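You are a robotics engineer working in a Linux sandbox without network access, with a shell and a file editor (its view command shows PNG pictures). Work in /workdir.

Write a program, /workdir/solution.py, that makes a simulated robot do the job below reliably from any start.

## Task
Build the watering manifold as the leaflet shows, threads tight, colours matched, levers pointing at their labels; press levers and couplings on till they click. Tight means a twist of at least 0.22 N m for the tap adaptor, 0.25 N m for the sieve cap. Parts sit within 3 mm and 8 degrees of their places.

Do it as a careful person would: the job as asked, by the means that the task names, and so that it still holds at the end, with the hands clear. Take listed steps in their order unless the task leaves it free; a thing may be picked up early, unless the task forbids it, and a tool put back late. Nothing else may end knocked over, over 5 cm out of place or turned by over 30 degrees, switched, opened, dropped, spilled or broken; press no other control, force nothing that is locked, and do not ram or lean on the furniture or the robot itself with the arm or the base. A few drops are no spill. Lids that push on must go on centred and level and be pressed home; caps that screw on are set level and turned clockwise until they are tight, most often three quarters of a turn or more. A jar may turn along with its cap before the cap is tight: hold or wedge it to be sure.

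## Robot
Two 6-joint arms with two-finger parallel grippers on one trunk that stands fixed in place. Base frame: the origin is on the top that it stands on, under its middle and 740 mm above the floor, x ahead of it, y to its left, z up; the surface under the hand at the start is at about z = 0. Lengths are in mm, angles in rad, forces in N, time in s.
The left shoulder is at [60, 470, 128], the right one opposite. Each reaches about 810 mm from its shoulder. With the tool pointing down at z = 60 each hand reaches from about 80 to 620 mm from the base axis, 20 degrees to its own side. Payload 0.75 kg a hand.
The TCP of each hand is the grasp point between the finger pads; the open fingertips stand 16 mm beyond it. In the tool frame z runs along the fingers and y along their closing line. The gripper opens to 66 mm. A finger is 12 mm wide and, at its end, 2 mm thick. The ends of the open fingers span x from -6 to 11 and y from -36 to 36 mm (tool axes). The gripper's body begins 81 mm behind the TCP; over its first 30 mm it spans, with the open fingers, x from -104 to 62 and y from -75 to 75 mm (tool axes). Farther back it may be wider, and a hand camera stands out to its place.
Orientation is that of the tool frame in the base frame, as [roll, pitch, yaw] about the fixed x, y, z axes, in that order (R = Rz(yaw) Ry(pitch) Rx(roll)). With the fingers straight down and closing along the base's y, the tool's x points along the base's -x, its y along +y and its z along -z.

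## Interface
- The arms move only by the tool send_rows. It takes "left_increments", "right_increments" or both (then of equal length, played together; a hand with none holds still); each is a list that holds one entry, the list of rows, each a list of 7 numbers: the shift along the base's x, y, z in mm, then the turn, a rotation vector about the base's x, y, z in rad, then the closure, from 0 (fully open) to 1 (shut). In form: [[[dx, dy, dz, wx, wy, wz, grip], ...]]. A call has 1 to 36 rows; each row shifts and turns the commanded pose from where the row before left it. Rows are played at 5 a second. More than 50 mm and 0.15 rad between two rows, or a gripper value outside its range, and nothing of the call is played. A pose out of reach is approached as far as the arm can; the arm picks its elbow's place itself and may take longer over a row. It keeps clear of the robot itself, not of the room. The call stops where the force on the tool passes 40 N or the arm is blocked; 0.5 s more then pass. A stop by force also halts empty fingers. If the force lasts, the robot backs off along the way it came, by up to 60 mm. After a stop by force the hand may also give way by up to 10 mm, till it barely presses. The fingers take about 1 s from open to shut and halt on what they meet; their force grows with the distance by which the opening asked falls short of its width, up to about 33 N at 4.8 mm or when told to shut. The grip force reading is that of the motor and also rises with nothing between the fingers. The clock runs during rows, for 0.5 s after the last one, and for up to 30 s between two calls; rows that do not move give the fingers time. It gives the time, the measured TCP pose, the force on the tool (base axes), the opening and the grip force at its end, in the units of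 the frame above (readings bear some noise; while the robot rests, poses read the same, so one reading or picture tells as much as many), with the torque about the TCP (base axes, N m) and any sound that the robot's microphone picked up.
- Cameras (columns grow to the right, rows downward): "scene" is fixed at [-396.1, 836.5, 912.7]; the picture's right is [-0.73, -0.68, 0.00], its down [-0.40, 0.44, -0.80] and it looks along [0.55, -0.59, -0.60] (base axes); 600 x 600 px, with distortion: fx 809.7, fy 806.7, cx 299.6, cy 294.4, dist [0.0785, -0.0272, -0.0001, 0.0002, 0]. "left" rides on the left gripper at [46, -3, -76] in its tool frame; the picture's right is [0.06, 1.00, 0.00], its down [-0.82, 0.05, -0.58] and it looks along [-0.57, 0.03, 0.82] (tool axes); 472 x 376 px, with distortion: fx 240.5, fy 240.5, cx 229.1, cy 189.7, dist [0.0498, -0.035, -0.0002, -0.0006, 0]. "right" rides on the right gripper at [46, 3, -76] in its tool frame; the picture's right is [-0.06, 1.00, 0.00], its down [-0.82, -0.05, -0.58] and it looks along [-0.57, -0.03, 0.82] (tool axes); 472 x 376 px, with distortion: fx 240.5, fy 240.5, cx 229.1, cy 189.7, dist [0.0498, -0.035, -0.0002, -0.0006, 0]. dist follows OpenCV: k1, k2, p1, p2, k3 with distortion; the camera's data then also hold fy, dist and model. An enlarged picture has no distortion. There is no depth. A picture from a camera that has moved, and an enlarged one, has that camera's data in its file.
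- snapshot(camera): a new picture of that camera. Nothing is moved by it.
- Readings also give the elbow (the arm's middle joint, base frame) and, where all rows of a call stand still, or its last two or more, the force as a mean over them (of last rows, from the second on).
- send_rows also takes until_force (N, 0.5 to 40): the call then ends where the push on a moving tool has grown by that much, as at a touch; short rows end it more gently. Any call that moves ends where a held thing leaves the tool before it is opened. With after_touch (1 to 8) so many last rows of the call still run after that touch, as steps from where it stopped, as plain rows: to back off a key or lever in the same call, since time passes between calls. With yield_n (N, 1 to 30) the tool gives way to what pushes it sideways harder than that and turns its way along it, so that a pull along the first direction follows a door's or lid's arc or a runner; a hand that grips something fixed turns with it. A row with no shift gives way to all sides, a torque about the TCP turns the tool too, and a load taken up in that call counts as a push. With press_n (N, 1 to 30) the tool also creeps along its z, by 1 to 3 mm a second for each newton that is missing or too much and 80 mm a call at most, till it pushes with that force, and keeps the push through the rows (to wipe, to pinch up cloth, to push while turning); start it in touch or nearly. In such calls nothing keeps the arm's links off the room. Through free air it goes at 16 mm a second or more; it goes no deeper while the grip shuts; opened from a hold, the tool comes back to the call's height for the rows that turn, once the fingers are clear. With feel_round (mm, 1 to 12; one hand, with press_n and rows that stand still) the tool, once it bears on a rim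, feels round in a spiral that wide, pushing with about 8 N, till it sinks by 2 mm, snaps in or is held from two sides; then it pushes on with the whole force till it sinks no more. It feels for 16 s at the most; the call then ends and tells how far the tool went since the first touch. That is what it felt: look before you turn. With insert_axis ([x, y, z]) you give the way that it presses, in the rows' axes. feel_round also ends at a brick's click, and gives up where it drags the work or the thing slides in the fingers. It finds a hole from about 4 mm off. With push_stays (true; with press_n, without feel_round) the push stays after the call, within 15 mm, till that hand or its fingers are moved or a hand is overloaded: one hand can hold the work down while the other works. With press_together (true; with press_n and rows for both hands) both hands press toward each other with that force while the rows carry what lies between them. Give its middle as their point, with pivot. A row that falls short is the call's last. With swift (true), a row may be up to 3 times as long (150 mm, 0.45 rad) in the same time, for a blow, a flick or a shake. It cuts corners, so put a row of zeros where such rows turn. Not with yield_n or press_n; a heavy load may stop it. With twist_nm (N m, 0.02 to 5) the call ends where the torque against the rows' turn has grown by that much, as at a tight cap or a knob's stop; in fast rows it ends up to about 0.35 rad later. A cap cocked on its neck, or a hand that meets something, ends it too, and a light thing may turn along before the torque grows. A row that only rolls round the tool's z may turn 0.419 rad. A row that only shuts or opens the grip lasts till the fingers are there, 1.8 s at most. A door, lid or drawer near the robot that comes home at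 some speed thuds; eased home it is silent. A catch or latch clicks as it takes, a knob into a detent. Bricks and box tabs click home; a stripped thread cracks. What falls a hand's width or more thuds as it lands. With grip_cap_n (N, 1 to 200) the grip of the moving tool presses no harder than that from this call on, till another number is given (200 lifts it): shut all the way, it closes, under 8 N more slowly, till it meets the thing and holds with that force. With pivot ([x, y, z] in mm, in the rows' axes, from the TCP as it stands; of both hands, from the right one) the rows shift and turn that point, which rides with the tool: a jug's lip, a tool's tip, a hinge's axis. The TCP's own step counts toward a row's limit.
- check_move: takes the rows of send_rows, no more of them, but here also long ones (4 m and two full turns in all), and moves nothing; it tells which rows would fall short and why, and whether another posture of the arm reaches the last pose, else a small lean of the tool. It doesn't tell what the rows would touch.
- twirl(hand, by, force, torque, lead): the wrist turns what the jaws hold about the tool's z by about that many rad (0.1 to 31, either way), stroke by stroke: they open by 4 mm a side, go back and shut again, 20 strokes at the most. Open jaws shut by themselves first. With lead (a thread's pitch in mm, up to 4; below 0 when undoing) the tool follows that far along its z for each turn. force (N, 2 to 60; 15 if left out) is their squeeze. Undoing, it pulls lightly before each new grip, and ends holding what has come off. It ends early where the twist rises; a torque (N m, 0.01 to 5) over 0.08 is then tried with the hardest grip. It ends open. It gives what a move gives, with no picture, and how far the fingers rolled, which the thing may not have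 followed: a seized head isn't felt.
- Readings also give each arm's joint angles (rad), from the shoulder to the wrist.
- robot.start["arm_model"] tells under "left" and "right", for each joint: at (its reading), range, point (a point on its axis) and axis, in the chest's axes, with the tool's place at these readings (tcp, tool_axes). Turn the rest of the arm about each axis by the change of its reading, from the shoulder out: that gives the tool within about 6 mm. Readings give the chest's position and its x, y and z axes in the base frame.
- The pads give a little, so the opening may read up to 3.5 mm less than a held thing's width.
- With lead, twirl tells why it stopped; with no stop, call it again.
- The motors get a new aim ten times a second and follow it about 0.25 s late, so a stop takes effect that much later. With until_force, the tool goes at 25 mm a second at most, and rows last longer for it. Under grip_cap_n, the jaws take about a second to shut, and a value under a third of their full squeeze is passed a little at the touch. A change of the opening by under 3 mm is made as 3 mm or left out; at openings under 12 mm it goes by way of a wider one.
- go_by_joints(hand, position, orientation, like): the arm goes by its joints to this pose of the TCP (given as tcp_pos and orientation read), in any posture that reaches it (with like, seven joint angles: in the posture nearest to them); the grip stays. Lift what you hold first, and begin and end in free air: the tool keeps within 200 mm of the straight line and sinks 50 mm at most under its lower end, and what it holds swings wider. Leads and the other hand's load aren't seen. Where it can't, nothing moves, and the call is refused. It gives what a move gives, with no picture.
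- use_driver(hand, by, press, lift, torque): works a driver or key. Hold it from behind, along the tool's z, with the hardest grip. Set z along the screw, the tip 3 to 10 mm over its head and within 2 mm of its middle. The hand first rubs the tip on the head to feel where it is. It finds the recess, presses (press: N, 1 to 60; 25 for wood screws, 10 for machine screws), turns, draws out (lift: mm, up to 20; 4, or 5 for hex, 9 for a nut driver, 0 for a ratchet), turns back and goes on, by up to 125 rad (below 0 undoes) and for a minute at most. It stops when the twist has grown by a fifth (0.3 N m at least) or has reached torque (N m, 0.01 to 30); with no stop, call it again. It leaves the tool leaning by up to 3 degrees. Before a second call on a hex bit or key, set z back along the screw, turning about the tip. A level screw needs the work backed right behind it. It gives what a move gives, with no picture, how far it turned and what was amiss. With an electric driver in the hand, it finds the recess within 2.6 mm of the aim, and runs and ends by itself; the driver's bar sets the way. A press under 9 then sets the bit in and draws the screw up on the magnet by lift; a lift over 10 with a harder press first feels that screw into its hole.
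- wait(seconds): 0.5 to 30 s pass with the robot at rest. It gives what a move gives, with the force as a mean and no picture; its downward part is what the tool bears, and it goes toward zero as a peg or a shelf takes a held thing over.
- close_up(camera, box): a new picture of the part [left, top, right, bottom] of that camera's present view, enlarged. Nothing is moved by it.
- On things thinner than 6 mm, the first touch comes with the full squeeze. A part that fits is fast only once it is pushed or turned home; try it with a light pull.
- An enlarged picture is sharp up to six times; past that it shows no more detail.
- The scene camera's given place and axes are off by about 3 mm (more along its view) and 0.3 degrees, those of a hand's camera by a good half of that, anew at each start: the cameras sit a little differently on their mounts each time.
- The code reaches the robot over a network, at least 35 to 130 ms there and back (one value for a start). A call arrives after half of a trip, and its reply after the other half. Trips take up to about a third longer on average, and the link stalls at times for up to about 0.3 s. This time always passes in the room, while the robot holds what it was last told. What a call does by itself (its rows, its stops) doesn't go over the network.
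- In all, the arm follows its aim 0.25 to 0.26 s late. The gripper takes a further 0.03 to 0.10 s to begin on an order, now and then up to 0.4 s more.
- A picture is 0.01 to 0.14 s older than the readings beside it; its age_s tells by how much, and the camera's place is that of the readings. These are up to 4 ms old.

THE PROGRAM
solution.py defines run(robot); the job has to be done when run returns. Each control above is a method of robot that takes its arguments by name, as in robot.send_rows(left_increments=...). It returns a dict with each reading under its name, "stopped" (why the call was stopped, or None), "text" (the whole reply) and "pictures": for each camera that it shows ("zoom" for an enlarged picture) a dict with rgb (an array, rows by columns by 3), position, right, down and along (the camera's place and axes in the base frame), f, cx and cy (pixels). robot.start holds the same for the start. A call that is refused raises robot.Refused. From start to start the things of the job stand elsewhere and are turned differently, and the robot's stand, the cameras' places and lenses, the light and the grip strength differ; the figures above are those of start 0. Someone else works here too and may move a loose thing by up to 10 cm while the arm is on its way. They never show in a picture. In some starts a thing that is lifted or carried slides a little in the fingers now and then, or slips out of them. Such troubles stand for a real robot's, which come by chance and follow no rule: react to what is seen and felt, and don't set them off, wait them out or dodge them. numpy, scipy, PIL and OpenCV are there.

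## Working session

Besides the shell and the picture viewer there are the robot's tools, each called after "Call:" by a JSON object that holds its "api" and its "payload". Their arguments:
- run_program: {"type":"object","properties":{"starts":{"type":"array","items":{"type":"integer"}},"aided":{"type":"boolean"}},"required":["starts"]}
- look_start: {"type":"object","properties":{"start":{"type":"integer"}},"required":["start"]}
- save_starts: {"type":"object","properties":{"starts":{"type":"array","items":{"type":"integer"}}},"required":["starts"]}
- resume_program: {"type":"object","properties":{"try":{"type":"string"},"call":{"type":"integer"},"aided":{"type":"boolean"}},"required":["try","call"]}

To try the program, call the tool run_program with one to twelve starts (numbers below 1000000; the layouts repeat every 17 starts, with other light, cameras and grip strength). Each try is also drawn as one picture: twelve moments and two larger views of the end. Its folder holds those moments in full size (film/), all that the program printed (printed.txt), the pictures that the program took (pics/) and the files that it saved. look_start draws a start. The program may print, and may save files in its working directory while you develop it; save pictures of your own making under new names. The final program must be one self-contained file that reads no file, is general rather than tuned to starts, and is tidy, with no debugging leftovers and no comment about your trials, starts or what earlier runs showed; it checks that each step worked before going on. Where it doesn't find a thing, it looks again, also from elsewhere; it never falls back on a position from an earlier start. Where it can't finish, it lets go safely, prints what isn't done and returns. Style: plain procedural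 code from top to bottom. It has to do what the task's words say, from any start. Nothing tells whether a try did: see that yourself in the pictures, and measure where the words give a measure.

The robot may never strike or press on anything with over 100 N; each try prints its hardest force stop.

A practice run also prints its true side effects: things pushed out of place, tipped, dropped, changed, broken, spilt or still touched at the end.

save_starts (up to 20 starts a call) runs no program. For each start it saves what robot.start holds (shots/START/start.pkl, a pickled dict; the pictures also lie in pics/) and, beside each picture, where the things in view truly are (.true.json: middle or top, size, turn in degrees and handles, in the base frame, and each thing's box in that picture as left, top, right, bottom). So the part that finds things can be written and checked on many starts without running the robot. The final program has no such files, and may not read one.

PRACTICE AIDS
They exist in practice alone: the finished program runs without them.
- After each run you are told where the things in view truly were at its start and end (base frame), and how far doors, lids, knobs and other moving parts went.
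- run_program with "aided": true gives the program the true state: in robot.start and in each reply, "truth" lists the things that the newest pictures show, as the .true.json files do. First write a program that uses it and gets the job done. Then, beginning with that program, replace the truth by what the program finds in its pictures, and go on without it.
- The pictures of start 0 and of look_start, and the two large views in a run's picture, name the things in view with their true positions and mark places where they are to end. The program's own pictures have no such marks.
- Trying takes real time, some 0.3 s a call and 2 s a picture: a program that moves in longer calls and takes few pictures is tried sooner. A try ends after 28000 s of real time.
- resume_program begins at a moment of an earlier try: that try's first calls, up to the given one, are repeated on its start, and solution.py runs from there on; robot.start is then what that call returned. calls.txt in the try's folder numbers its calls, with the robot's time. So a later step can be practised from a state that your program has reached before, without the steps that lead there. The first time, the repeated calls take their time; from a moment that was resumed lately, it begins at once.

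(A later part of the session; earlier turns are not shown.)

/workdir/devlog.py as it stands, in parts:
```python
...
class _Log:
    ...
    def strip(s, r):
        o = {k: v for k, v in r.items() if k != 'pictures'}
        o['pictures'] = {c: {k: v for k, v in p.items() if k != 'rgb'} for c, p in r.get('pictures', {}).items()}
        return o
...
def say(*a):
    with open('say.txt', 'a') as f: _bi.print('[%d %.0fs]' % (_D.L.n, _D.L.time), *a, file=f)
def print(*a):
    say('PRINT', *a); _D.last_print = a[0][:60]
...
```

Call:
{"api": "run_program", "payload": {"starts": [0,1,3,4,7,10,12,14,15], "aided": true}}

```text
start 0: the program ran to its end; ended at 37 s after 268 calls; force stops 0; side effects: none; picture: runs/022_start0/film.png
truly, at the start (base frame, mm): check valve middle [208.0, -115.0, 12.0], turned -118.0 degrees; check valve middle [193.0, 93.0, 12.0], turned -173.0 degrees; check valve middle [432.0, 262.0, 12.0], turned 110.0 degrees; check valve middle [432.0, 36.0, 12.0], turned -167.0 degrees; mesh sieve middle [377.0, 409.0, 23.0], turned 146.0 degrees; tap adaptor middle [210.0, -54.0, 22.0], turned 45.0 degrees; red hose coupling middle [428.0, -88.0, 15.0], turned 149.0 degrees; red tap lever middle [479.0, -344.0, 8.0], turned 122.0 degrees; tap adaptor middle [430.0, 190.0, 22.0], turned 44.0 degrees; yellow hose coupling middle [279.0, -493.0, 15.0], turned -122.0 degrees; yellow tap lever middle [393.0, -309.0, 8.0], turned -52.0 degrees; tap adaptor middle [597.0, 255.0, 22.0], turned 50.0 degrees; blue hose coupling middle [456.0, -257.0, 15.0], turned -100.0 degrees; blue tap lever middle [436.0, -497.0, 8.0], turned 25.0 degrees; tap adaptor middle [196.0, 397.0, 22.0], turned 156.0 degrees; orange hose coupling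 middle [447.0, -163.0, 15.0], turned 153.0 degrees
truly, at the end (base frame, mm): check valve middle [208.0, -115.0, 12.0], turned -118.0 degrees; check valve middle [193.0, 93.0, 12.0], turned -173.0 degrees; check valve middle [432.0, 36.0, 12.0], turned -167.0 degrees; mesh sieve middle [377.0, 409.0, 23.0], turned 146.0 degrees; tap adaptor middle [210.0, -54.0, 22.0], turned 45.0 degrees; red hose coupling middle [428.0, -88.0, 15.0], turned 149.0 degrees; red tap lever middle [479.0, -344.0, 8.0], turned 122.0 degrees; tap adaptor middle [430.0, 190.0, 22.0], turned 44.0 degrees; yellow hose coupling middle [279.0, -493.0, 15.0], turned -122.0 degrees; yellow tap lever middle [393.0, -309.0, 8.0], turned -52.0 degrees; tap adaptor middle [597.0, 255.0, 22.0], turned 50.0 degrees; blue hose coupling middle [456.0, -257.0, 15.0], turned -100.0 degrees; blue tap lever middle [436.0, -497.0, 8.0], turned 25.0 degrees; tap adaptor middle [196.0, 397.0, 22.0], turned 156.0 degrees; orange hose coupling middle [447.0, -163.0, 15.0], turned 153.0 degrees; orange tap lever middle [176.0, -332.0, 8.0], turned -90.0 degrees

start 1: the program ran to its end; ended at 5177 s after 4373 calls; force stops 0; side effects: none; picture: runs/022_start1/film.png
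truly, at the start (base frame, mm): check valve middle [369.0, 229.0, 12.0], turned -31.0 degrees; check valve middle [192.0, 24.0, 12.0], turned -163.0 degrees; check valve middle [455.0, 404.0, 12.0], turned -57.0 degrees; check valve middle [281.0, 317.0, 12.0], turned 11.0 degrees; mesh sieve middle [142.0, 64.0, 23.0], turned -137.0 degrees; tap adaptor middle [467.0, 264.0, 22.0], turned 161.0 degrees; red hose coupling middle [439.0, -212.0, 15.0], turned -65.0 degrees; red tap lever middle [160.0, -338.0, 8.0], turned -75.0 degrees; tap adaptor middle [170.0, 374.0, 22.0], turned 11.0 degrees; yellow hose coupling middle [140.0, -267.0, 15.0], turned -31.0 degrees; yellow tap lever middle [410.0, -281.0, 8.0], turned -79.0 degrees; tap adaptor middle [123.0, 181.0, 22.0], turned 40.0 degrees; blue hose coupling middle [283.0, -514.0, 15.0], turned -81.0 degrees; blue tap lever middle [433.0, -493.0, 8.0], turned -170.0 degrees; tap adaptor middle [434.0, -106.0, 22.0], turned -96.0 degrees; orange hose coupling middle [360.0, -355.0, 15.0], turned -174.0 degrees
truly, at the end (base frame, mm): check valve middle [358.0, -61.0, 66.0], turned -104.0 degrees; check valve middle [114.0, -23.0, 10.0], turned -156.0 degrees; check valve middle [-7.0, -58.0, 10.0], turned 106.0 degrees; mesh sieve middle [357.0, 85.0, 74.0], turned -45.0 degrees; tap adaptor middle [358.0, -125.0, 79.0], turned 164.0 degrees; red hose coupling middle [76.0, 8.0, 15.0], turned 12.0 degrees; red tap lever middle [280.0, 5.0, 44.0], turned -89.0 degrees; tap adaptor middle [358.0, 5.0, 79.0], turned 23.0 degrees; yellow hose coupling middle [358.0, -60.0, 106.0], turned -44.0 degrees; yellow tap lever middle [280.0, -60.0, 44.0], turned -89.0 degrees; tap adaptor middle [186.0, 57.0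, 16.0], turned 0.0 degrees; blue hose coupling middle [201.0, -117.0, 31.0], turned -149.0 degrees; blue tap lever middle [280.0, -125.0, 44.0], turned -89.0 degrees; tap adaptor middle [358.0, -60.0, 79.0], turned -104.0 degrees; orange hose coupling middle [356.0, -330.0, 15.0], turned 98.0 degrees; orange tap lever middle [203.0, -115.0, 8.0], turned -157.0 degrees
Not done: cap, valve of the blue outlet, valve of the orange

start 3: the program ran to its end; ended at 2285 s after 1832 calls; force stops 0; side effects: none; picture: runs/022_start3/film.png
truly, at the start (base frame, mm): check valve middle [414.0, -70.0, 12.0], turned 90.0 degrees; check valve middle [105.0, 40.0, 12.0], turned -47.0 degrees; check valve middle [321.0, 274.0, 12.0], turned -145.0 degrees; check valve middle [139.0, -31.0, 12.0], turned 24.0 degrees; mesh sieve middle [221.0, 305.0, 23.0], turned 113.0 degrees; tap adaptor middle [111.0, -104.0, 22.0], turned -79.0 degrees; red hose coupling middle [127.0, -294.0, 15.0], turned -104.0 degrees; red tap lever middle [280.0, -384.0, 8.0], turned 17.0 degrees; tap adaptor middle [68.0, 311.0, 22.0], turned -177.0 degrees; yellow hose coupling middle [389.0, -238.0, 15.0], turned -65.0 degrees; yellow tap lever middle [254.0, -314.0, 8.0], turned -165.0 degrees; tap adaptor middle [500.0, 283.0, 22.0], turned 31.0 degrees; blue hose coupling middle [398.0, -160.0, 15.0], turned 167.0 degrees; tap adaptor middle [36.0, 105.0, 22.0], turned 157.0 degrees; orange hose coupling middle [369.0, -347.0, 15.0], turned 29.0 degrees; orange tap lever middle [283.0, -448.0, 8.0], turned 107.0 degrees
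truly, at the end (base frame, mm): check valve middle [120.0, -48.0, 10.0], turned -97.0 degrees; mesh sieve middle [308.0, 35.0, 74.0], turned 39.0 degrees; tap adaptor middle [268.0, -62.0, 36.0], turned 180.0 degrees; red hose coupling middle [308.0, -45.0, 106.0], turned -56.0 degrees; red tap lever middle [230.0, -45.0, 44.0], turned -90.0 degrees; tap adaptor middle [308.0, -110.0, 79.0], turned -158.0 degrees; yellow hose coupling middle [265.0, -155.0, 38.0], turned 8.0 degrees; yellow tap lever middle [230.0, -110.0, 44.0], turned -90.0 degrees; tap adaptor middle [308.0, -175.0, 79.0], turned -21.0 degrees; blue hose coupling middle [308.0, -175.0, 106.0], turned -170.0 degrees; blue tap lever middle [230.0, -175.0, 44.0], turned -90.0 degrees; tap adaptor middle [308.0, -45.0, 79.0], turned 169.0 degrees; orange hose coupling middle [369.0, -347.0, 15.0], turned 29.0 degrees; orange tap lever middle [237.0, -272.0, 22.0], turned -118.0 degrees; sieve cap middle [269.0, 114.0, 14.0], turned 89.0 degrees; clay plant pot middle [348.0, 520.0, 70.0], turned -90.0 degrees
Not done: cap, valve of the orange outlet, adaptor of the or

start 4: the program ran to its end; ended at 4899 s after 3693 calls; force stops 0; side effects: none; picture: runs/022_start4/film.png
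truly, at the start (base frame, mm): check valve middle [261.0, 228.0, 12.0], turned -57.0 degrees; check valve middle [141.0, 261.0, 12.0], turned -3.0 degrees; check valve middle [263.0, 325.0, 12.0], turned 95.0 degrees; check valve middle [443.0, 398.0, 12.0], turned 73.0 degrees; mesh sieve middle [377.0, 147.0, 23.0], turned -155.0 degrees; tap adaptor middle [178.0, 369.0, 22.0], turned -166.0 degrees; red hose coupling middle [384.0, -397.0, 15.0], turned -173.0 degrees; red tap lever middle [284.0, -451.0, 8.0], turned 54.0 degrees; tap adaptor middle [339.0, 278.0, 22.0], turned -43.0 degrees; yellow hose coupling middle [85.0, -252.0, 15.0], turned 8.0 degrees; yellow tap lever middle [248.0, -375.0, 8.0], turned 10.0 degrees; tap adaptor middle [130.0, 195.0, 22.0], turned 139.0 degrees; blue hose coupling middle [322.0, -330.0, 15.0], turned -67.0 degrees; blue tap lever middle [315.0, -552.0, 8.0], turned 116.0 degrees; tap adaptor middle [478.0, 159.0, 22.0], turned 140.0 degrees; orange hose coupling middle [160.0, -115.0, 15.0], turned -82.0 degrees
truly, at the end (base frame, mm): check valve middle [159.0, 62.0, 10.0], turned -85.0 degrees; check valve middle [308.0, -110.0, 66.0], turned 28.0 degrees; check valve middle [307.0, -175.0, 66.0], turned 27.0 degrees; mesh sieve middle [308.0, 34.0, 74.0], turned -153.0 degrees; tap adaptor middle [308.0, -110.0, 79.0], turned -171.0 degrees; red hose coupling middle [308.0, -45.0, 106.0], turned -171.0 degrees; red tap lever middle [230.0, -45.0, 44.0], turned -90.0 degrees; tap adaptor middle [270.0, 238.0, 17.0], turned 117.0 degrees; yellow hose coupling middle [308.0, -110.0, 106.0], turned 104.0 degrees; yellow tap lever middle [230.0, -110.0, 44.0], turned -91.0 degrees; tap adaptor middle [124.0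, -242.0, 17.0], turned -121.0 degrees; blue hose coupling middle [322.0, -330.0, 15.0], turned -67.0 degrees; tap adaptor middle [308.0, -45.0, 79.0], turned 23.0 degrees; orange hose coupling middle [150.0, -116.0, 15.0], turned -159.0 degrees; orange tap lever middle [230.0, -240.0, 44.0], turned -91.0 degrees; sieve cap middle [308.0, 35.0, 88.0], turned 73.0 degrees
Not done: valve of the orange outlet, adaptor of the blue ou

start 7: the program ran to its end; ended at 4140 s after 3149 calls; force stops 0; side effects: none; picture: runs/022_start7/film.png
truly, at the start (base frame, mm): check valve middle [101.0, 299.0, 12.0], turned 38.0 degrees; check valve middle [-4.0, 323.0, 12.0], turned -83.0 degrees; check valve middle [145.0, 362.0, 12.0], turned -108.0 degrees; check valve middle [298.0, 545.0, 12.0], turned -72.0 degrees; mesh sieve middle [329.0, 601.0, 23.0], turned -97.0 degrees; tap adaptor middle [100.0, 215.0, 22.0], turned -29.0 degrees; red hose coupling middle [466.0, -205.0, 15.0], turned 5.0 degrees; red tap lever middle [143.0, -271.0, 8.0], turned -24.0 degrees; tap adaptor middle [188.0, 580.0, 22.0], turned -55.0 degrees; yellow hose coupling middle [140.0, -346.0, 15.0], turned -153.0 degrees; yellow tap lever middle [137.0, -82.0, 8.0], turned -146.0 degrees; tap adaptor middle [204.0, 388.0, 22.0], turned 96.0 degrees; blue hose coupling middle [118.0, 61.0, 15.0], turned 97.0 degrees; blue tap lever middle [237.0, -245.0, 8.0], turned 135.0 degrees; tap adaptor middle [380.0, -13.0, 22.0], turned 112.0 degrees; orange hose coupling middle [106.0, -156.0, 15.0], turned -24.0 degrees
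truly, at the end (base frame, mm): 
Not done: cap, adaptor of the yellow outlet, adaptor of the

start 10: the program ran to its end; ended at 2639 s after 2365 calls; force stops 0; side effects: none; picture: runs/022_start10/film.png
truly, at the start (base frame, mm): check valve middle [203.0, 24.0, 12.0], turned -157.0 degrees; check valve middle [85.0, 161.0, 12.0], turned 166.0 degrees; check valve middle [418.0, 192.0, 12.0], turned 148.0 degrees; check valve middle [46.0, 234.0, 12.0], turned 88.0 degrees; mesh sieve middle [343.0, 339.0, 23.0], turned -74.0 degrees; tap adaptor middle [440.0, 87.0, 22.0], turned -29.0 degrees; red hose coupling middle [392.0, -246.0, 15.0], turned 154.0 degrees; red tap lever middle [317.0, -292.0, 8.0], turned 164.0 degrees; tap adaptor middle [269.0, 263.0, 22.0], turned -39.0 degrees; yellow hose coupling middle [124.0, -299.0, 15.0], turned 17.0 degrees; yellow tap lever middle [172.0, -125.0, 8.0], turned 126.0 degrees; tap adaptor middle [193.0, 334.0, 22.0], turned 109.0 degrees; blue tap lever middle [235.0, -436.0, 8.0], turned 19.0 degrees; tap adaptor middle [523.0, 270.0, 22.0], turned -42.0 degrees; orange hose coupling middle [88.0, -162.0, 15.0], turned -112.0 degrees; orange tap lever middle [255.0, -349.0, 8.0], turned -65.0 degrees
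truly, at the end (base frame, mm): check valve middle [357.0, -75.0, 66.0], turned -163.0 degrees; check valve middle [228.0, 113.0, 10.0], turned -8.0 degrees; mesh sieve middle [358.0, 135.0, 74.0], turned 20.0 degrees; tap adaptor middle [358.0, -140.0, 79.0], turned 38.0 degrees; red hose coupling middle [358.0, 55.0, 106.0], turned 4.0 degrees; red tap lever middle [280.0, 55.0, 44.0], turned -91.0 degrees; tap adaptor middle [358.0, -75.0, 79.0], turned -138.0 degrees; yellow hose coupling middle [358.0, -10.0, 106.0], turned -52.0 degrees; yellow tap lever middle [280.0, -10.0, 44.0], turned -92.0 degrees; tap adaptor middle [358.0, -10.0, 79.0], turned 102.0 degrees; blue hose coupling middle [358.0, -75.0, 106.0], turned -94.0 degrees; blue tap lever middle [280.0, -75.0, 44.0], turned -91.0 degrees; tap adaptor middle [358.0, 55.0, 79.0], turned -1.0 degrees; orange hose coupling middle [358.0, -140.0, 106.0], turned 16.0 degrees; orange tap lever middle [280.0, -140.0, 44.0], turned -91.0 degrees; sieve cap middle [196.0, 168.0, 14.0], turned 83.0 degrees
Not done: cap, valve of the orange outlet

start 12: the program ran to its end; ended at 3815 s after 3273 calls; force stops 0; side effects: none; picture: runs/022_start12/film.png
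truly, at the start (base frame, mm): check valve middle [178.0, -22.0, 12.0], turned 34.0 degrees; check valve middle [457.0, 207.0, 12.0], turned 177.0 degrees; check valve middle [84.0, 285.0, 12.0], turned -34.0 degrees; check valve middle [233.0, 274.0, 12.0], turned 107.0 degrees; mesh sieve middle [166.0, 254.0, 23.0], turned -67.0 degrees; tap adaptor middle [560.0, 469.0, 22.0], turned 75.0 degrees; red hose coupling middle [376.0, -323.0, 15.0], turned 135.0 degrees; tap adaptor middle [174.0, 140.0, 22.0], turned -123.0 degrees; yellow hose coupling middle [439.0, -160.0, 15.0], turned 160.0 degrees; yellow tap lever middle [305.0, -193.0, 8.0], turned -24.0 degrees; tap adaptor middle [225.0, 463.0, 22.0], turned 132.0 degrees; blue hose coupling middle [427.0, -86.0, 15.0], turned 119.0 degrees; blue tap lever middle [272.0, -344.0, 8.0], turned -156.0 degrees; tap adaptor middle [446.0, 443.0, 22.0], turned 18.0 degrees; orange hose coupling middle [123.0, 57.0, 15.0], turned -147.0 degrees; orange tap lever middle [149.0, -273.0, 8.0], turned -65.0 degrees
truly, at the end (base frame, mm): check valve middle [358.0, -91.0, 66.0], turned 128.0 degrees; check valve middle [394.0, 299.0, 10.0], turned -58.0 degrees; check valve middle [358.0, -26.0, 66.0], turned 171.0 degrees; tap adaptor middle [358.0, 105.0, 79.0], turned -128.0 degrees; red hose coupling middle [358.0, 105.0, 106.0], turned -88.0 degrees; red tap lever middle [406.0, 320.0, 20.0], turned -114.0 degrees; tap adaptor middle [358.0, -25.0, 79.0], turned -128.0 degrees; yellow hose coupling middle [358.0, 40.0, 106.0], turned -45.0 degrees; yellow tap lever middle [267.0, -56.0, 23.0], turned -148.0 degrees; tap adaptor middle [358.0, -90.0, 79.0], turned 122.0 degrees; blue hose coupling middle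 [358.0, -25.0, 106.0], turned -137.0 degrees; blue tap lever middle [280.0, -25.0, 44.0], turned -90.0 degrees; tap adaptor middle [358.0, 40.0, 79.0], turned 50.0 degrees; orange hose coupling middle [358.0, -90.0, 106.0], turned -67.0 degrees; orange tap lever middle [305.0, -166.0, 8.0], turned -118.0 degrees; sieve cap middle [358.0, 185.0, 88.0], turned -37.0 degrees
Not done: valve of the red outlet, lever of the yellow outle

start 14: the program ran to its end; ended at 5044 s after 4268 calls; force stops 0; side effects: none; picture: runs/022_start14/film.png
truly, at the start (base frame, mm): check valve middle [437.0, 166.0, 12.0], turned 118.0 degrees; check valve middle [166.0, 318.0, 12.0], turned -26.0 degrees; check valve middle [463.0, 404.0, 12.0], turned 96.0 degrees; check valve middle [479.0, 353.0, 12.0], turned 177.0 degrees; mesh sieve middle [450.0, 289.0, 23.0], turned 11.0 degrees; tap adaptor middle [429.0, 517.0, 22.0], turned 8.0 degrees; red hose coupling middle [200.0, -94.0, 15.0], turned -147.0 degrees; red tap lever middle [298.0, -204.0, 8.0], turned 86.0 degrees; tap adaptor middle [387.0, 451.0, 22.0], turned -69.0 degrees; yellow hose coupling middle [305.0, -131.0, 15.0], turned -129.0 degrees; yellow tap lever middle [436.0, -73.0, 8.0], turned -111.0 degrees; tap adaptor middle [278.0, 551.0, 22.0], turned -59.0 degrees; blue hose coupling middle [460.0, 14.0, 15.0], turned 62.0 degrees; blue tap lever middle [143.0, -311.0, 8.0], turned -115.0 degrees; tap adaptor middle [338.0, 637.0, 22.0], turned 178.0 degrees; orange hose coupling middle [187.0, -191.0, 15.0], turned -84.0 degrees
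truly, at the end (base frame, mm): 
Not done: valve of the yellow outlet, valve of the red outle

start 15: the program ran to its end; ended at 3686 s after 2737 calls; force stops 0; side effects: wm cover on the floor; picture: runs/022_start15/film.png
truly, at the start (base frame, mm): check valve middle [198.0, 500.0, 12.0], turned 26.0 degrees; check valve middle [425.0, 142.0, 12.0], turned 102.0 degrees; check valve middle [42.0, 77.0, 12.0], turned -174.0 degrees; check valve middle [169.0, 163.0, 12.0], turned 8.0 degrees; mesh sieve middle [376.0, 308.0, 23.0], turned -61.0 degrees; tap adaptor middle [186.0, 406.0, 22.0], turned 58.0 degrees; red hose coupling middle [377.0, -77.0, 15.0], turned 15.0 degrees; red tap lever middle [363.0, -147.0, 8.0], turned 152.0 degrees; yellow hose coupling middle [468.0, -347.0, 15.0], turned -124.0 degrees; yellow tap lever middle [243.0, -181.0, 8.0], turned 16.0 degrees; tap adaptor middle [267.0, 534.0, 22.0], turned 9.0 degrees; blue hose coupling middle [133.0, -59.0, 15.0], turned -130.0 degrees; blue tap lever middle [121.0, -264.0, 8.0], turned -117.0 degrees; tap adaptor middle [295.0, 296.0, 22.0], turned -6.0 degrees; orange hose coupling middle [118.0, -196.0, 15.0], turned 92.0 degrees; orange tap lever middle [241.0, -339.0, 8.0], turned -102.0 degrees
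truly, at the end (base frame, mm): check valve middle [308.0, -25.0, 66.0], turned 50.0 degrees; check valve middle [334.0, 310.0, 10.0], turned 16.0 degrees; check valve middle [8.0, 56.0, 10.0], turned -92.0 degrees; mesh sieve middle [307.0, 185.0, 74.0], turned 173.0 degrees; tap adaptor middle [308.0, 40.0, 79.0], turned -114.0 degrees; red hose coupling middle [377.0, -77.0, 15.0], turned 15.0 degrees; red tap lever middle [230.0, 105.0, 44.0], turned -90.0 degrees; tap adaptor middle [308.0, -90.0, 79.0], turned 86.0 degrees; yellow hose coupling middle [308.0, 40.0, 106.0], turned -125.0 degrees; yellow tap lever middle [230.0, 40.0, 44.0], turned -91.0 degrees; tap adaptor middle [308.0, -25.0, 79.0], turned 71.0 degrees; blue hose coupling middle [308.0, -25.0, 106.0], turned 49.0 degrees; blue tap lever middle [230.0, -25.0, 44.0], turned -91.0 degrees; tap adaptor middle [403.0, -435.0, 19.0], turned 106.0 degrees; orange hose coupling middle [308.0, -90.0, 106.0], turned 109.0 degrees; orange tap lever middle [230.0, -90.0, 44.0], turned -91.0 degrees
Not done: cap, valve of the orange outlet, valve of the red
```

```bash
cd /workdir; cat > a11.py <<'EOF'
import sys,glob,re
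for f in sorted(glob.glob(f'runs/{sys.argv[1]}_start*/say.txt')):
    out=[];cur=None
    for l in open(f):
        w=l.split()
        if len(w)<3: continue
        if w[2]=='DROP':
            cur=[w[0][1:],w[3][2:-2],'@'+','.join('%.0f'%float(x) for x in l.split('board')[1].strip(' []\n').split())];out.append(cur)
        elif cur is None: continue
        elif w[2]=='note_part': cur.append('[%s %s up%s %s]'%(w[3][2:5],','.join('%.0f'%float(x) for x in l.split('[')[2].split(']')[0].split()),'%.1f'%float(l.split('[')[3].split(']')[0].split()[2]),w[-1]))
        elif w[2]=='PRINT' and 'dropped' not in l:
            t=l.split(':',1)[-1].strip();t=re.sub(r'the (sieve|cap|valve|adaptor|lever|coupling) ','',t)[:26]
            if cur[-1].endswith(t): continue
            cur.append(w[0][1:]+':'+t)
        elif w[2]=='GIVE': cur.append('GIVEUP');cur=None
        elif w[2]=='sight_seated' and 'None' not in l: cur.append('OK');cur=None
        elif w[2]=='CRASH': cur.append('CRASH')
    print(f[5:16])
    for c in out: print('  ',' '.join(c)[:330])
EOF
python3 a11.py 022
```

```text
022_start0/
022_start1/
   130 sieve @-67,170,105 [sie 140,-5,13 up0.0 0.9] [val 114,19,11 up-0.0 0.71] OK
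   221 cap @24,235,131 [cap 403,191,13 up1.0 0.91]
   239 cap @-36,268,113 [cap 278,200,15 up1.0 0.88] 324:doesn't go onto its seat GIVEUP
   902 valve @-28,-5,99 [val 180,-47,12 up-1.0 0.81] 929:is no longer where it was [val 113,21,10 up-0.0 0.58] 970:is no longer where it was [val 151,20,10 up0.0 0.63] 1010:is no longer where it was [val 116,-11,9 up0.0 0.6] 1030:is no longer where it was [val 116,-11,10 up0.0 0.61] 1052:is no longer where it was [val 116,-11,9 up0
   1556 adaptor @-230,151,88 [val 129,3,9 up0.0 0.55] OK
   2614 lever @84,-369,129 [lev 437,-510,7 up1.0 0.91]
   2634 lever @51,-226,91 [lev 404,-354,7 up1.0 0.94] [cou 356,-333,15 up-0.0 0.97] OK
   2696 lever @-54,-149,90 [lev 257,-292,7 up1.0 0.96] 2839:doesn't go onto its seat GIVEUP
022_start10
   153 sieve @-16,382,63 [sie 312,336,11 up-0.0 0.72]
   187 sieve @-70,371,100 [sie 441,307,14 up0.0 0.99] OK
   283 cap @-2,373,100 [cap 398,434,13 up1.0 0.83]
   307 cap @-0,176,119 [cap 372,525,15 up1.0 0.77] 358:no clear way for the left  452:doesn't go onto its seat GIVEUP
   865 valve @-54,-49,99 [val 237,113,9 up0.1 0.58] 881:no way is clear to take th GIVEUP
   894 adaptor @-51,68,133
   947 adaptor @-36,39,104 OK
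   1489 cap @-180,221,89 OK
   1952 coupling @-241,-137,98 [cou -31,-109,19 up-0.0 0.91] [cou 141,-213,15 up-0.0 0.75] 1967:is no longer where it was [cou 143,-211,15 up-0.0 0.8] OK
   2086 coupling @-243,42,64 [cap 207,170,17 up1.0 0.73] [cou 122,-1,26 up1.0 0.81] OK
   2165 coupling @22,-281,105 [cou 425,-327,16 up0.0 0.97]
   2185 coupling @33,-284,90 [cou 364,-461,15 up-0.0 0.93] OK
   2287 coupling @-330,-109,90 [cou -28,-240,17 up-0.0 0.57] OK
022_start12
   126 sieve @1,179,116 [sie 147,284,14 up0.0 0.89]
   166 sieve @16,284,72 [sie 306,267,14 up-0.0 0.81] OK
   398 valve @-253,227,82 [val 49,304,10 up0.0 0.63] OK
   1239 adaptor @-5,104,134 [ada 299,203,40 up1.0 0.78] [val 399,300,10 up0.0 0.63] OK
   1458 lever @-77,5,90 [lev 262,-58,21 up0.0 0.94] 1480:no way is clear to take th GIVEUP
   1495 lever @-151,-206,87 [lev 165,-270,8 up1.0 1.0]
   1514 lever @-143,-224,88 [lev 159,-264,8 up1.0 0.98] 1655:doesn't go onto its seat GIVEUP
   2429 lever @-65,96,87 [lev 261,60,21 up-1.0 0.84] 2471:is no longer where it was [lev 398,322,12 up-0.0 0.56] 2492:is no longer where it was [lev 396,320,12 up-0.0 0.61] 2520:is no longer where it was [lev 396,320,11 up0.0 0.58] 2567:is no longer where it was [lev 408,323,10 up-1.0 0.62] 2624:is no longer where it was [val 386,2
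   2745 coupling @73,-123,178 [cou 481,-29,15 up-0.0 0.97] OK
   2979 coupling @-64,-58,122 [lev 299,-175,8 up1.0 0.99] [lev 262,-54,24 up0.2 0.64] [lev 408,323,10 up-1.0 0.65] [cou -48,-209,17 up-0.0 0.85] 3087:the right arm stopped: out 3091:no clear way for the left  OK
   3197 coupling @-42,-215,92 [cou 238,-211,16 up0.0 0.91] [lev 300,-165,9 up1.0 0.99] OK
022_start14
   324 valve @0,-35,101 [val 410,161,9 up0.2 0.79]
   362 valve @-1,-33,101 [val 441,103,12 up-1.0 0.85] OK
   427 valve @50,-15,158 [val 425,106,10 up0.0 0.61]
   456 valve @57,-2,115 [val 459,94,11 up-1.0 1.0] 494:no way is clear to take th GIVEUP
   945 adaptor @-0,95,105 [val 176,99,12 up-1.0 0.9] [ada 499,355,20 up0.0 0.58] [val 410,162,10 up0.2 0.76]
   1013 adaptor @2,99,130 [ada 444,196,20 up0.0 0.82] OK
   1230 lever @31,-239,88 [lev 406,-187,7 up1.0 0.92]
   1251 lever @-67,-98,92 [lev 212,-44,8 up1.0 0.94] 1415:doesn't go onto its seat GIVEUP
   2204 lever @-206,-210,82 [cou 257,-198,14 up-0.0 0.97] [val 166,116,12 up-1.0 0.65] [lev 90,-148,10 up0.0 0.69] 2235:the fingers closed to 41.1 [lev 92,-151,8 up-0.0 0.6] 2254:is no longer where it was [lev 92,-151,6 up-0.0 0.59] 2457:doesn't go onto its seat GIVEUP
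   3162 lever @-94,-261,91 [lev 315,-191,11 up0.0 0.88] OK
   3264 coupling @-228,-109,72 [lev 98,76,7 up1.0 0.98] [cou 31,-95,15 up-0.0 0.58] [lev 174,76,6 up1.0 0.95] 3278:is no longer where it was [cou 29,-96,15 up0.0 0.59] 3289:is no longer where it was [cou 29,-96,14 up-0.0 0.57] 3301:is no longer where it was [cou 29,-96,14 up0.0 0.62] OK
   3420 coupling @-68,-73,174 [lev 175,75,9 up1.0 0.79] [val 410,161,9 up0.2 0.95] [val 168,110,13 up-1.0 0.69] [cou 245,-169,13 up0.0 0.99] [lev 98,75,8 up1.0 0.85] 3540:no coupling of the blue ou GIVEUP
022_start15
   141 sieve @37,304,70 [sie 398,289,13 up0.0 0.99]
   177 sieve @74,243,90 [sie 545,416,14 up-0.0 0.93] OK
   301 cap @-0,177,119 [val 166,163,13 up1.0 1.0] [cou 373,-73,16 up0.0 0.91] 412:no cap is to be seen [lev 405,-735,9 up0.0 0.56] 570:no cap is to be seen [lev 411,-715,9 up-0.0 0.57] 653:no cap is to be seen [lev 380,-713,9 up-0.0 0.57] 734:no cap is to be seen GIVEUP
   977 valve @48,-28,97 [val 374,72,10 up0.0 0.68]
   1007 valve @-209,92,81 1029:is no longer where it was [val 374,74,11 up0.0 0.56] 1052:is no longer where it was [val 375,74,10 up0.0 0.57] 1076:is no longer where it was [val 372,73,11 up0.0 0.62] [val -48,275,12 up-1.0 0.62] 1135:is no longer where it was [val 375,73,10 up0.0 0.57] 1178:is no longer where it was [val 399,225,10
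   1489 adaptor @-90,208,93 [ada 150,329,19 up0.0 0.57] OK
   1666 adaptor @14,80,124 [val 378,269,10 up0.0 0.57] OK
   2082 coupling @157,-326,105 [cou 454,-351,14 up-0.0 0.91] 2109:no way is clear to take th GIVEUP
   2341 lever @-90,64,92 [lev 151,102,9 up-0.0 0.79]
   2380 lever @-181,77,46 [lev 122,197,7 up1.0 1.0] OK
   2465 coupling @-188,118,88 [cou 197,284,15 up-0.0 0.84]
   2485 coupling @41,266,87 [cou 353,270,16 up0.0 0.84] 2500:the hand doesn't get down  OK
022_start3/
   147 sieve @-69,415,67 [sie 221,256,13 up0.0 0.98]
   177 sieve @-74,364,95 [sie 321,154,14 up-0.0 0.93] OK
   269 cap @-10,201,129 [cap 275,107,15 up1.0 0.68] 282:is no longer where it was [cap 268,98,5 up-1.0 0.7] 306:no way is clear to take th GIVEUP
   323 valve @8,305,120 [val 356,248,12 up1.0 0.97]
   343 valve @-26,147,118 [cap 274,112,13 up1.0 0.71] [val 234,49,27 up-1.0 0.96] OK
   795 adaptor @-0,97,104 [ada 274,-63,37 up0.2 0.58]
   834 adaptor @-191,165,89 [ada 116,49,24 up1.0 0.85] OK
   1331 lever @-111,-48,89 [lev 91,-248,7 up1.0 0.82]
   1355 lever @-140,13,91 [lev 139,-171,7 up1.0 0.98] OK
   1517 lever @-54,-125,88 [lev 245,-278,8 up1.0 0.69] 1536:no way is clear to take th GIVEUP
   1592 coupling @0,95,140 [ada 273,-64,37 up0.2 0.63] [cap 274,112,14 up-1.0 0.7] [cou 249,57,30 up0.0 0.66]
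   1633 coupling @-132,313,130 [cou 43,69,26 up1.0 0.69] OK
   1723 coupling @-65,9,171 [lev 236,-277,8 up1.0 0.72] [cou 270,-155,40 up0.4 0.78] [lev 242,-272,21 up-1.0 1.0] 1741:no way is clear to take th GIVEUP
022_start4/
   367 valve @-76,279,78 [val 251,256,10 up0.0 0.8] OK
   812 adaptor @-67,125,100 OK
   1029 adaptor @-34,275,88 OK
   3106 lever @-92,-61,88 [lev 212,-245,23 up-0.0 0.86]
   3157 lever @-206,244,93 [lev 99,102,8 up1.0 1.0] OK
   3234 lever @-63,-150,89 [lev 271,-315,7 up1.0 0.98]
   3274 lever @-155,73,90 [lev 117,-41,7 up1.0 0.72] OK
   3469 coupling @-28,119,130 [cou 122,95,16 up-0.0 0.87] 3528:the hand doesn't get down  OK
   3611 coupling @-207,-25,133 [cou 8,-123,16 up0.0 0.7] OK
022_start7/
   148 sieve @61,429,75 [sie 335,601,11 up-0.0 0.64]
   179 sieve @-162,48,62 [cou 96,31,14 up-0.0 0.92] [sie 130,103,14 up-0.0 0.79] OK
   271 cap @72,335,101 [cap 375,386,14 up1.0 0.64]
   290 cap @63,310,131 [cap 402,467,16 up1.0 0.61] 375:doesn't go onto its seat GIVEUP
   836 cap @89,243,70 [cap 393,302,27 up0.0 0.55] OK
   1000 adaptor @-12,-22,129 OK
   1340 adaptor @-75,241,94 [cap 393,302,29 up0.0 0.82] [ada 251,343,18 up-0.0 0.58] [ada 38,-84,18 up-0.0 0.61] 1460:is no longer where it was [ada 252,342,19 up-0.0 0.56] [ada 38,-84,18 up-0.0 0.61] 1608:is no longer where it was [ada 251,343,18 up-0.0 0.61] [lev 146,-93,8 up1.0 0.79] [ada 38,-84,18 up-0.0 0.62] 1756:is no longer
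   2424 lever @-45,-135,91 [cou 178,-167,15 up0.0 0.8] [lev 235,-96,10 up0.0 0.94]
   2457 lever @-164,-90,57 [cap 393,302,28 up0.0 0.89] [ada 251,343,18 up-0.0 0.57] [lev 149,-34,10 up-0.0 0.58] 2554:is no longer where it was [lev 148,-33,9 up0.0 0.59] 2646:is no longer where it was [lev 149,-34,9 up-0.0 0.59] 2738:is no longer where it was [lev 149,-35,10 up-0.0 0.62] 2830:is no longer where it was [lev 149,-34
```

```bash
cd /workdir; ls; wc -l src/*.py
```

```text
a1.py
a10.py
a11.py
a2.py
a3.py
a4.py
a5.py
a6.py
a7.py
a8.py
a9.py
dev.py
devlog.py
e1.py
e2.py
e3.py
e4.py
e_tmp.py
ed.py
g1.py
g2.pkl
g2.py
g3.py
g4.py
g5.pkl
g5.py
g6.pkl
g6.py
g7.py
gb.pkl
gp.pkl
k1.py
k2.py
k3.py
kin_dev.txt
lib.py
m1.py
m2.py
m3.py
m4.py
m5.py
m6.py
m7.py
mk.sh
mont.py
p1.py
p2.py
pics
r1.py
runs
s1.py
s2.py
s3.py
s4.py
s5.py
shapes_dev.py
shots
solution.py
src
src_019
src_021
start0
startkeys.txt
t.py
t2.py
t3.py
t4.py
t5.py
t6.py
v
   90 src/a_head.py
   96 src/b_shapes.py
  215 src/c_vision.py
  262 src/d_arms.py
  348 src/e_find.py
  221 src/f_handle.py
  118 src/g_plan.py
  288 src/h_build.py
 1638 total
```

```bash
cd /workdir; cat src/a_head.py src/b_shapes.py
```

```text
"""Builds the watering manifold of the leaflet: sieve, cap, valves, adaptors, levers, couplings.

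Lengths are in mm and angles in rad. A pose is a 4 x 4 matrix in the base frame. Everything is found
by fitting simple solid models to the pictures; the board also serves to calibrate the two arms.
"""
import re
from itertools import islice, product
from types import SimpleNamespace

import cv2
import numpy as np
from scipy.optimize import least_squares
from scipy.spatial import ConvexHull
from scipy.spatial.distance import cdist
from scipy.spatial.transform import Rotation

HANDS = ("left", "right")
SIDE = {"left": 1, "right": -1}
OTHER = {"left": "right", "right": "left"}
COLOURS = ("red", "yellow", "blue", "orange")
X, Y, Z = np.eye(3)
DOWN = np.diag([-1.0, 1.0, -1.0])


# ---------------------------------------------------------------- poses

def turn(vector):
    return cv2.Rodrigues(np.asarray(vector, float))[0]


def turn_of(matrix):
    return Rotation.from_matrix(matrix[:3, :3]).as_rotvec()


def pose(place=(0, 0, 0), axes=np.eye(3)):
    matrix = np.eye(4)
    matrix[:3, :3], matrix[:3, 3] = axes, place
    return matrix


def inverse(matrix):
    return pose(-matrix[:3, :3].T @ matrix[:3, 3], matrix[:3, :3].T)


def apply(matrix, points):
    return np.asarray(points, float) @ matrix[:3, :3].T + matrix[:3, 3]


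def shifted(matrix, shift):
    return pose(matrix[:3, 3] + shift, matrix[:3, :3])


def heading(vector):
    return np.arctan2(vector[1], vector[0])


def length(vector):
    return float(np.linalg.norm(vector))


def unit(vectors):
    return vectors / np.maximum(np.linalg.norm(vectors, axis=-1, keepdims=True), 1e-9)


def wrapped(angle):
    return (angle + np.pi) % (2 * np.pi) - np.pi


def solid(colour, points):
    """A convex body: its corners, and its faces as planes."""
    points = np.array(points, float)
    planes = np.unique(ConvexHull(points).equations.round(4), axis=0)
    middle = (points.min(0) + points.max(0)) / 2
    return {"colour": colour, "points": points, "planes": planes, "middle": middle,
            "radius": np.linalg.norm(points - middle, axis=1).max()}


def turned(colour, profile, x=0.0, y=0.0, sides=40):
    """A round body about z from (height, radius) pairs."""
    angles = np.arange(sides) * 2 * np.pi / sides
    return solid(colour, [(x + r * np.cos(a), y + r * np.sin(a), z) for z, r in profile for a in angles])


def block(colour, low, high, rounding=0.0):
    """A box, with its edges rounded."""
    low, high = np.array(low) + rounding, np.array(high) - rounding
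    arc = unit(np.array([(i, j, 3 - i - j) for i in range(4) for j in range(4 - i)], float)) if rounding else np.zeros((1, 3))
    signs = [np.array((i, j, k)) for i in (-1, 1) for j in (-1, 1) for k in (-1, 1)]
    return solid(colour, np.vstack([np.where(s > 0, high, low) + rounding * s * arc for s in signs]))



# ---------------------------------------------------------------- what the things look like

# Hue range (degrees) and strength ramp of the coloured materials; brightness range of the neutral ones.
HUES = {"red": (-28, 20, 0.45, 0.65), "orange": (-67, -30, 0.55, 0.75), "yellow": (-102, -70, 0.62, 0.85),
        "blue": (85, 170, 0.05, 0.27), "green": (-170, -112, 0.12, 0.3), "brass": (-95, -50, 0.25, 0.5),
        "clay": (-50, -15, 0.5, 0.65)}
SHADES = {"white": (0.95, 9), "grey": (0.3, 2.2), "black": (0, 0.8), "plain": (0, 9)}
# The table's usual brightness, and the logarithms of its red and its blue against its green.
WOOD = (110.0, 0.23, -0.24)

# The board's frame lies on the table under the middle of the four outlets, with y toward the sieve.
OUTLET_Y = dict(zip(COLOURS, (97.5, 32.5, -32.5, -97.5)))
SOCKET_Y, STEM_X, LABEL_X = 177.5, -65.0, -105.0
PLATE_TOP, DISC_TOP, STEM_TOP, NECK_TOP, SOCKET_TOP = 14.0, 35.6, 46.0, 66.3, 83.3


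def board_solids():
    solids = [block("board", (-114.8, -137.1, 2), (39, 221.7, PLATE_TOP)),
              block("green", (-19.4, -122.2, 13.2), (19.4, 201.2, 49.8), 7.5),
              block("unknown", (-19.4, -122.2, PLATE_TOP), (19.4, 201.2, 19)),
              turned("unknown", [(PLATE_TOP, 22), (21, 22)], 0, SOCKET_Y, 16),
              turned("green", [(PLATE_TOP, 21.1), (SOCKET_TOP, 22.4)], 0, SOCKET_Y),
              turned("bore", [(SOCKET_TOP, 16.2), (SOCKET_TOP + 0.05, 16.2)], 0, SOCKET_Y),
              block("unknown", (-13, 200, 18), (13, 236, 44), 7)]
    for colour, y in OUTLET_Y.items():
        stem = [(DISC_TOP, 3.3), (STEM_TOP - 1, 3.3), (STEM_TOP, 2.3)]
        solids += [block(colour, (LABEL_X - 8, y - 28, PLATE_TOP), (LABEL_X + 8, y + 28, PLATE_TOP + 0.1)),
                   turned("green", [(43, 13.4), (NECK_TOP, 13.4)], 0, y),
                   turned("bore", [(NECK_TOP, 8.43), (NECK_TOP + 0.05, 8.43)], 0, y),
                   block("green", (STEM_X, y - 9.7, 12.7), (0, y + 9.7, 33), 8.8),
                   turned("green", [(PLATE_TOP, 13.6), (DISC_TOP, 13.6)], STEM_X, y),
                   solid("brass", [(STEM_X + i * r, y + j * r, z) for z, r in stem for i in (-1, 1) for j in (-1, 1)])]
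    return solids + [turned("grey", [(PLATE_TOP, 3.85), (PLATE_TOP + 0.6, 3.85)], x, y, 16)
                     for x in (29.4, -79.8) for y in (212.3, -128.7)]


def part_solids(kind, colour):
    """A part as it sits on the manifold, with the origin in the middle of its underside."""
    if kind == "sieve":
        return [turned("black", [(0, 14.3), (1.2, 15.5), (5.3, 15.5)]), turned("mesh", [(5.3, 14.8), (40.7, 14.8)]),
                turned("black", [(40.7, 15.5), (44.8, 15.5), (46.2, 14.1)])]
    if kind == "cap":
        return [turned("black", [(0, 27.2), (24.3, 27.2), (26.7, 24.8)])]
    if kind == "valve":
        return [turned("black", [(0, 7), (0.8, 7.8), (14, 7.8)]), turned("white", [(14, 10.45), (22.1, 10.45), (23, 9.55)]),
                turned("black", [(23, 4.8), (23.2, 4.8)])]
    if kind == "adaptor":
        return [turned("grey", [(0, 18.75), (22.2, 18.75), (23, 18)]), turned("grey", [(23, 7.7), (41, 7.7), (43.1, 5.6)]),
                turned("black", [(43.1, 3.8), (43.2, 3.8)])]
    if kind == "lever":
        return [block(colour, (-10, -10, 0), (10, 10, 16), 1.3), block(colour, (-36, -6, 0.3), (-8, 6, 16.2), 3)]
    return [turned(colour, [(0, 14.5), (0.6, 15.1), (21.5, 15.1), (22.1, 14.5)]),
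            turned(colour, [(22.1, 12), (34.9, 12), (36.1, 10.8)]), turned("black", [(36.1, 5.3), (45, 5.55), (50, 4.3)])]


def finger_solids(opening):
    """The fingers as they hide things from the hand's camera, in the tool's frame."""
    sections = [(17, -7, 7.5, 3.5), (-70, -22, 26, 35)]
    return [solid("unknown", [(x, side * (opening / 2 + y), z) for z, back, front, thick in sections
                              for x in (back, front) for y in (-1, thick)]) for side in (-1, 1)]


def hand_balls(opening):
    """Balls, (x, y, z, radius) each, that cover the fingers, their rail, the cameras and the wrist, in the tool's frame."""
    balls = []
    for back in (1, 5, 10, 16, 24, 34, 46, 61, 78):
        radius, flare = min(1 + 0.215 * back, 14), min(back, 61)
        balls += [(x, side * (opening / 2 + radius), 16 - back, 1.1 * radius) for side in (-1, 1)
                  for x in np.linspace(-6 - 0.41 * flare + radius, 6 + 0.27 * flare - radius, 3)]
    balls += [(x, y, -88, 18) for x in (-14, 10) for y in np.linspace(-60, 60, 7)] + [(47, 0, -85, 17)]
    balls += [(x, y, z, 18) for x, z in ((-99, -110), (-80, -120), (-58, -126)) for y in (-12, 12)]
    return np.array(balls + [(-10, 0, z, 38) for z in (-120, -150, -180, -200)])


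BOARD = board_solids()
LEAFLET = [solid("unknown", [(x, y, z) for x, z in ((0, 0), (148, 264), (200, 0)) for y in (-211, 211)])]
POT = [turned("unknown", [(0, 54), (137, 79)], sides=16)]
TRAY = [solid("unknown", [(i * x, j * y, z) for x, y, z in ((146, 96, 0), (156, 105, 52)) for i in (-1, 1) for j in (-1, 1)])]
POST = [turned("unknown", [(0, 58), (125, 58)], sides=16), turned("unknown", [(125, 40), (400, 40)], -35, sides=8)]
ARM_FOOT = [turned("unknown", [(0, 108), (12, 108)], -10, sides=16), turned("unknown", [(0, 70), (150, 60)], sides=16)]
# The robot keeps its hands out of this space round each arm's foot.
KEEP_OUT = [turned("unknown", [(0, 120), (90, 120)], sides=24)]

# Spots by which the large things are recognised: a colour, 1 if they have it or -1 if they lack it, and the spots.
BOARD_MARKS = [("green", 1, [(0, y, 50) for y in range(-110, 160, 12)]),
               ("green", 1, [(x, y, 34) for x in (-70, -55, -40) for y in OUTLET_Y.values()]),
               *((colour, 1, [(LABEL_X, y + step, PLATE_TOP) for step in range(-24, 25, 8)]) for colour, y in OUTLET_Y.items())]
LEAFLET_MARKS = [("white", sign, [(0.49 * up, y, max(0.87 * up, 0)) for up, y in [(7 * sign, y) for y in range(-200, 201, 20)]
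                                  + [(up, side * (210 - 7 * sign)) for up in range(10, 200, 20) for side in (-1, 1)]])
                 for sign in (1, -1)]
TRAY_MARKS = [("green", sign, [(x * (150 - 9 * sign), y * (100 - 9 * sign), 50) for x in np.linspace(-1, 1, 13)
                               for y in np.linspace(-1, 1, 9) if 1 in (abs(x), abs(y))]) for sign in (1, -1)]
POT_MARKS = [("clay", 1, [(r * np.cos(a), r * np.sin(a), z) for z, r in ((15, 48), (70, 60), (130, 72))
                          for a in np.arange(12) * np.pi / 6])]
```

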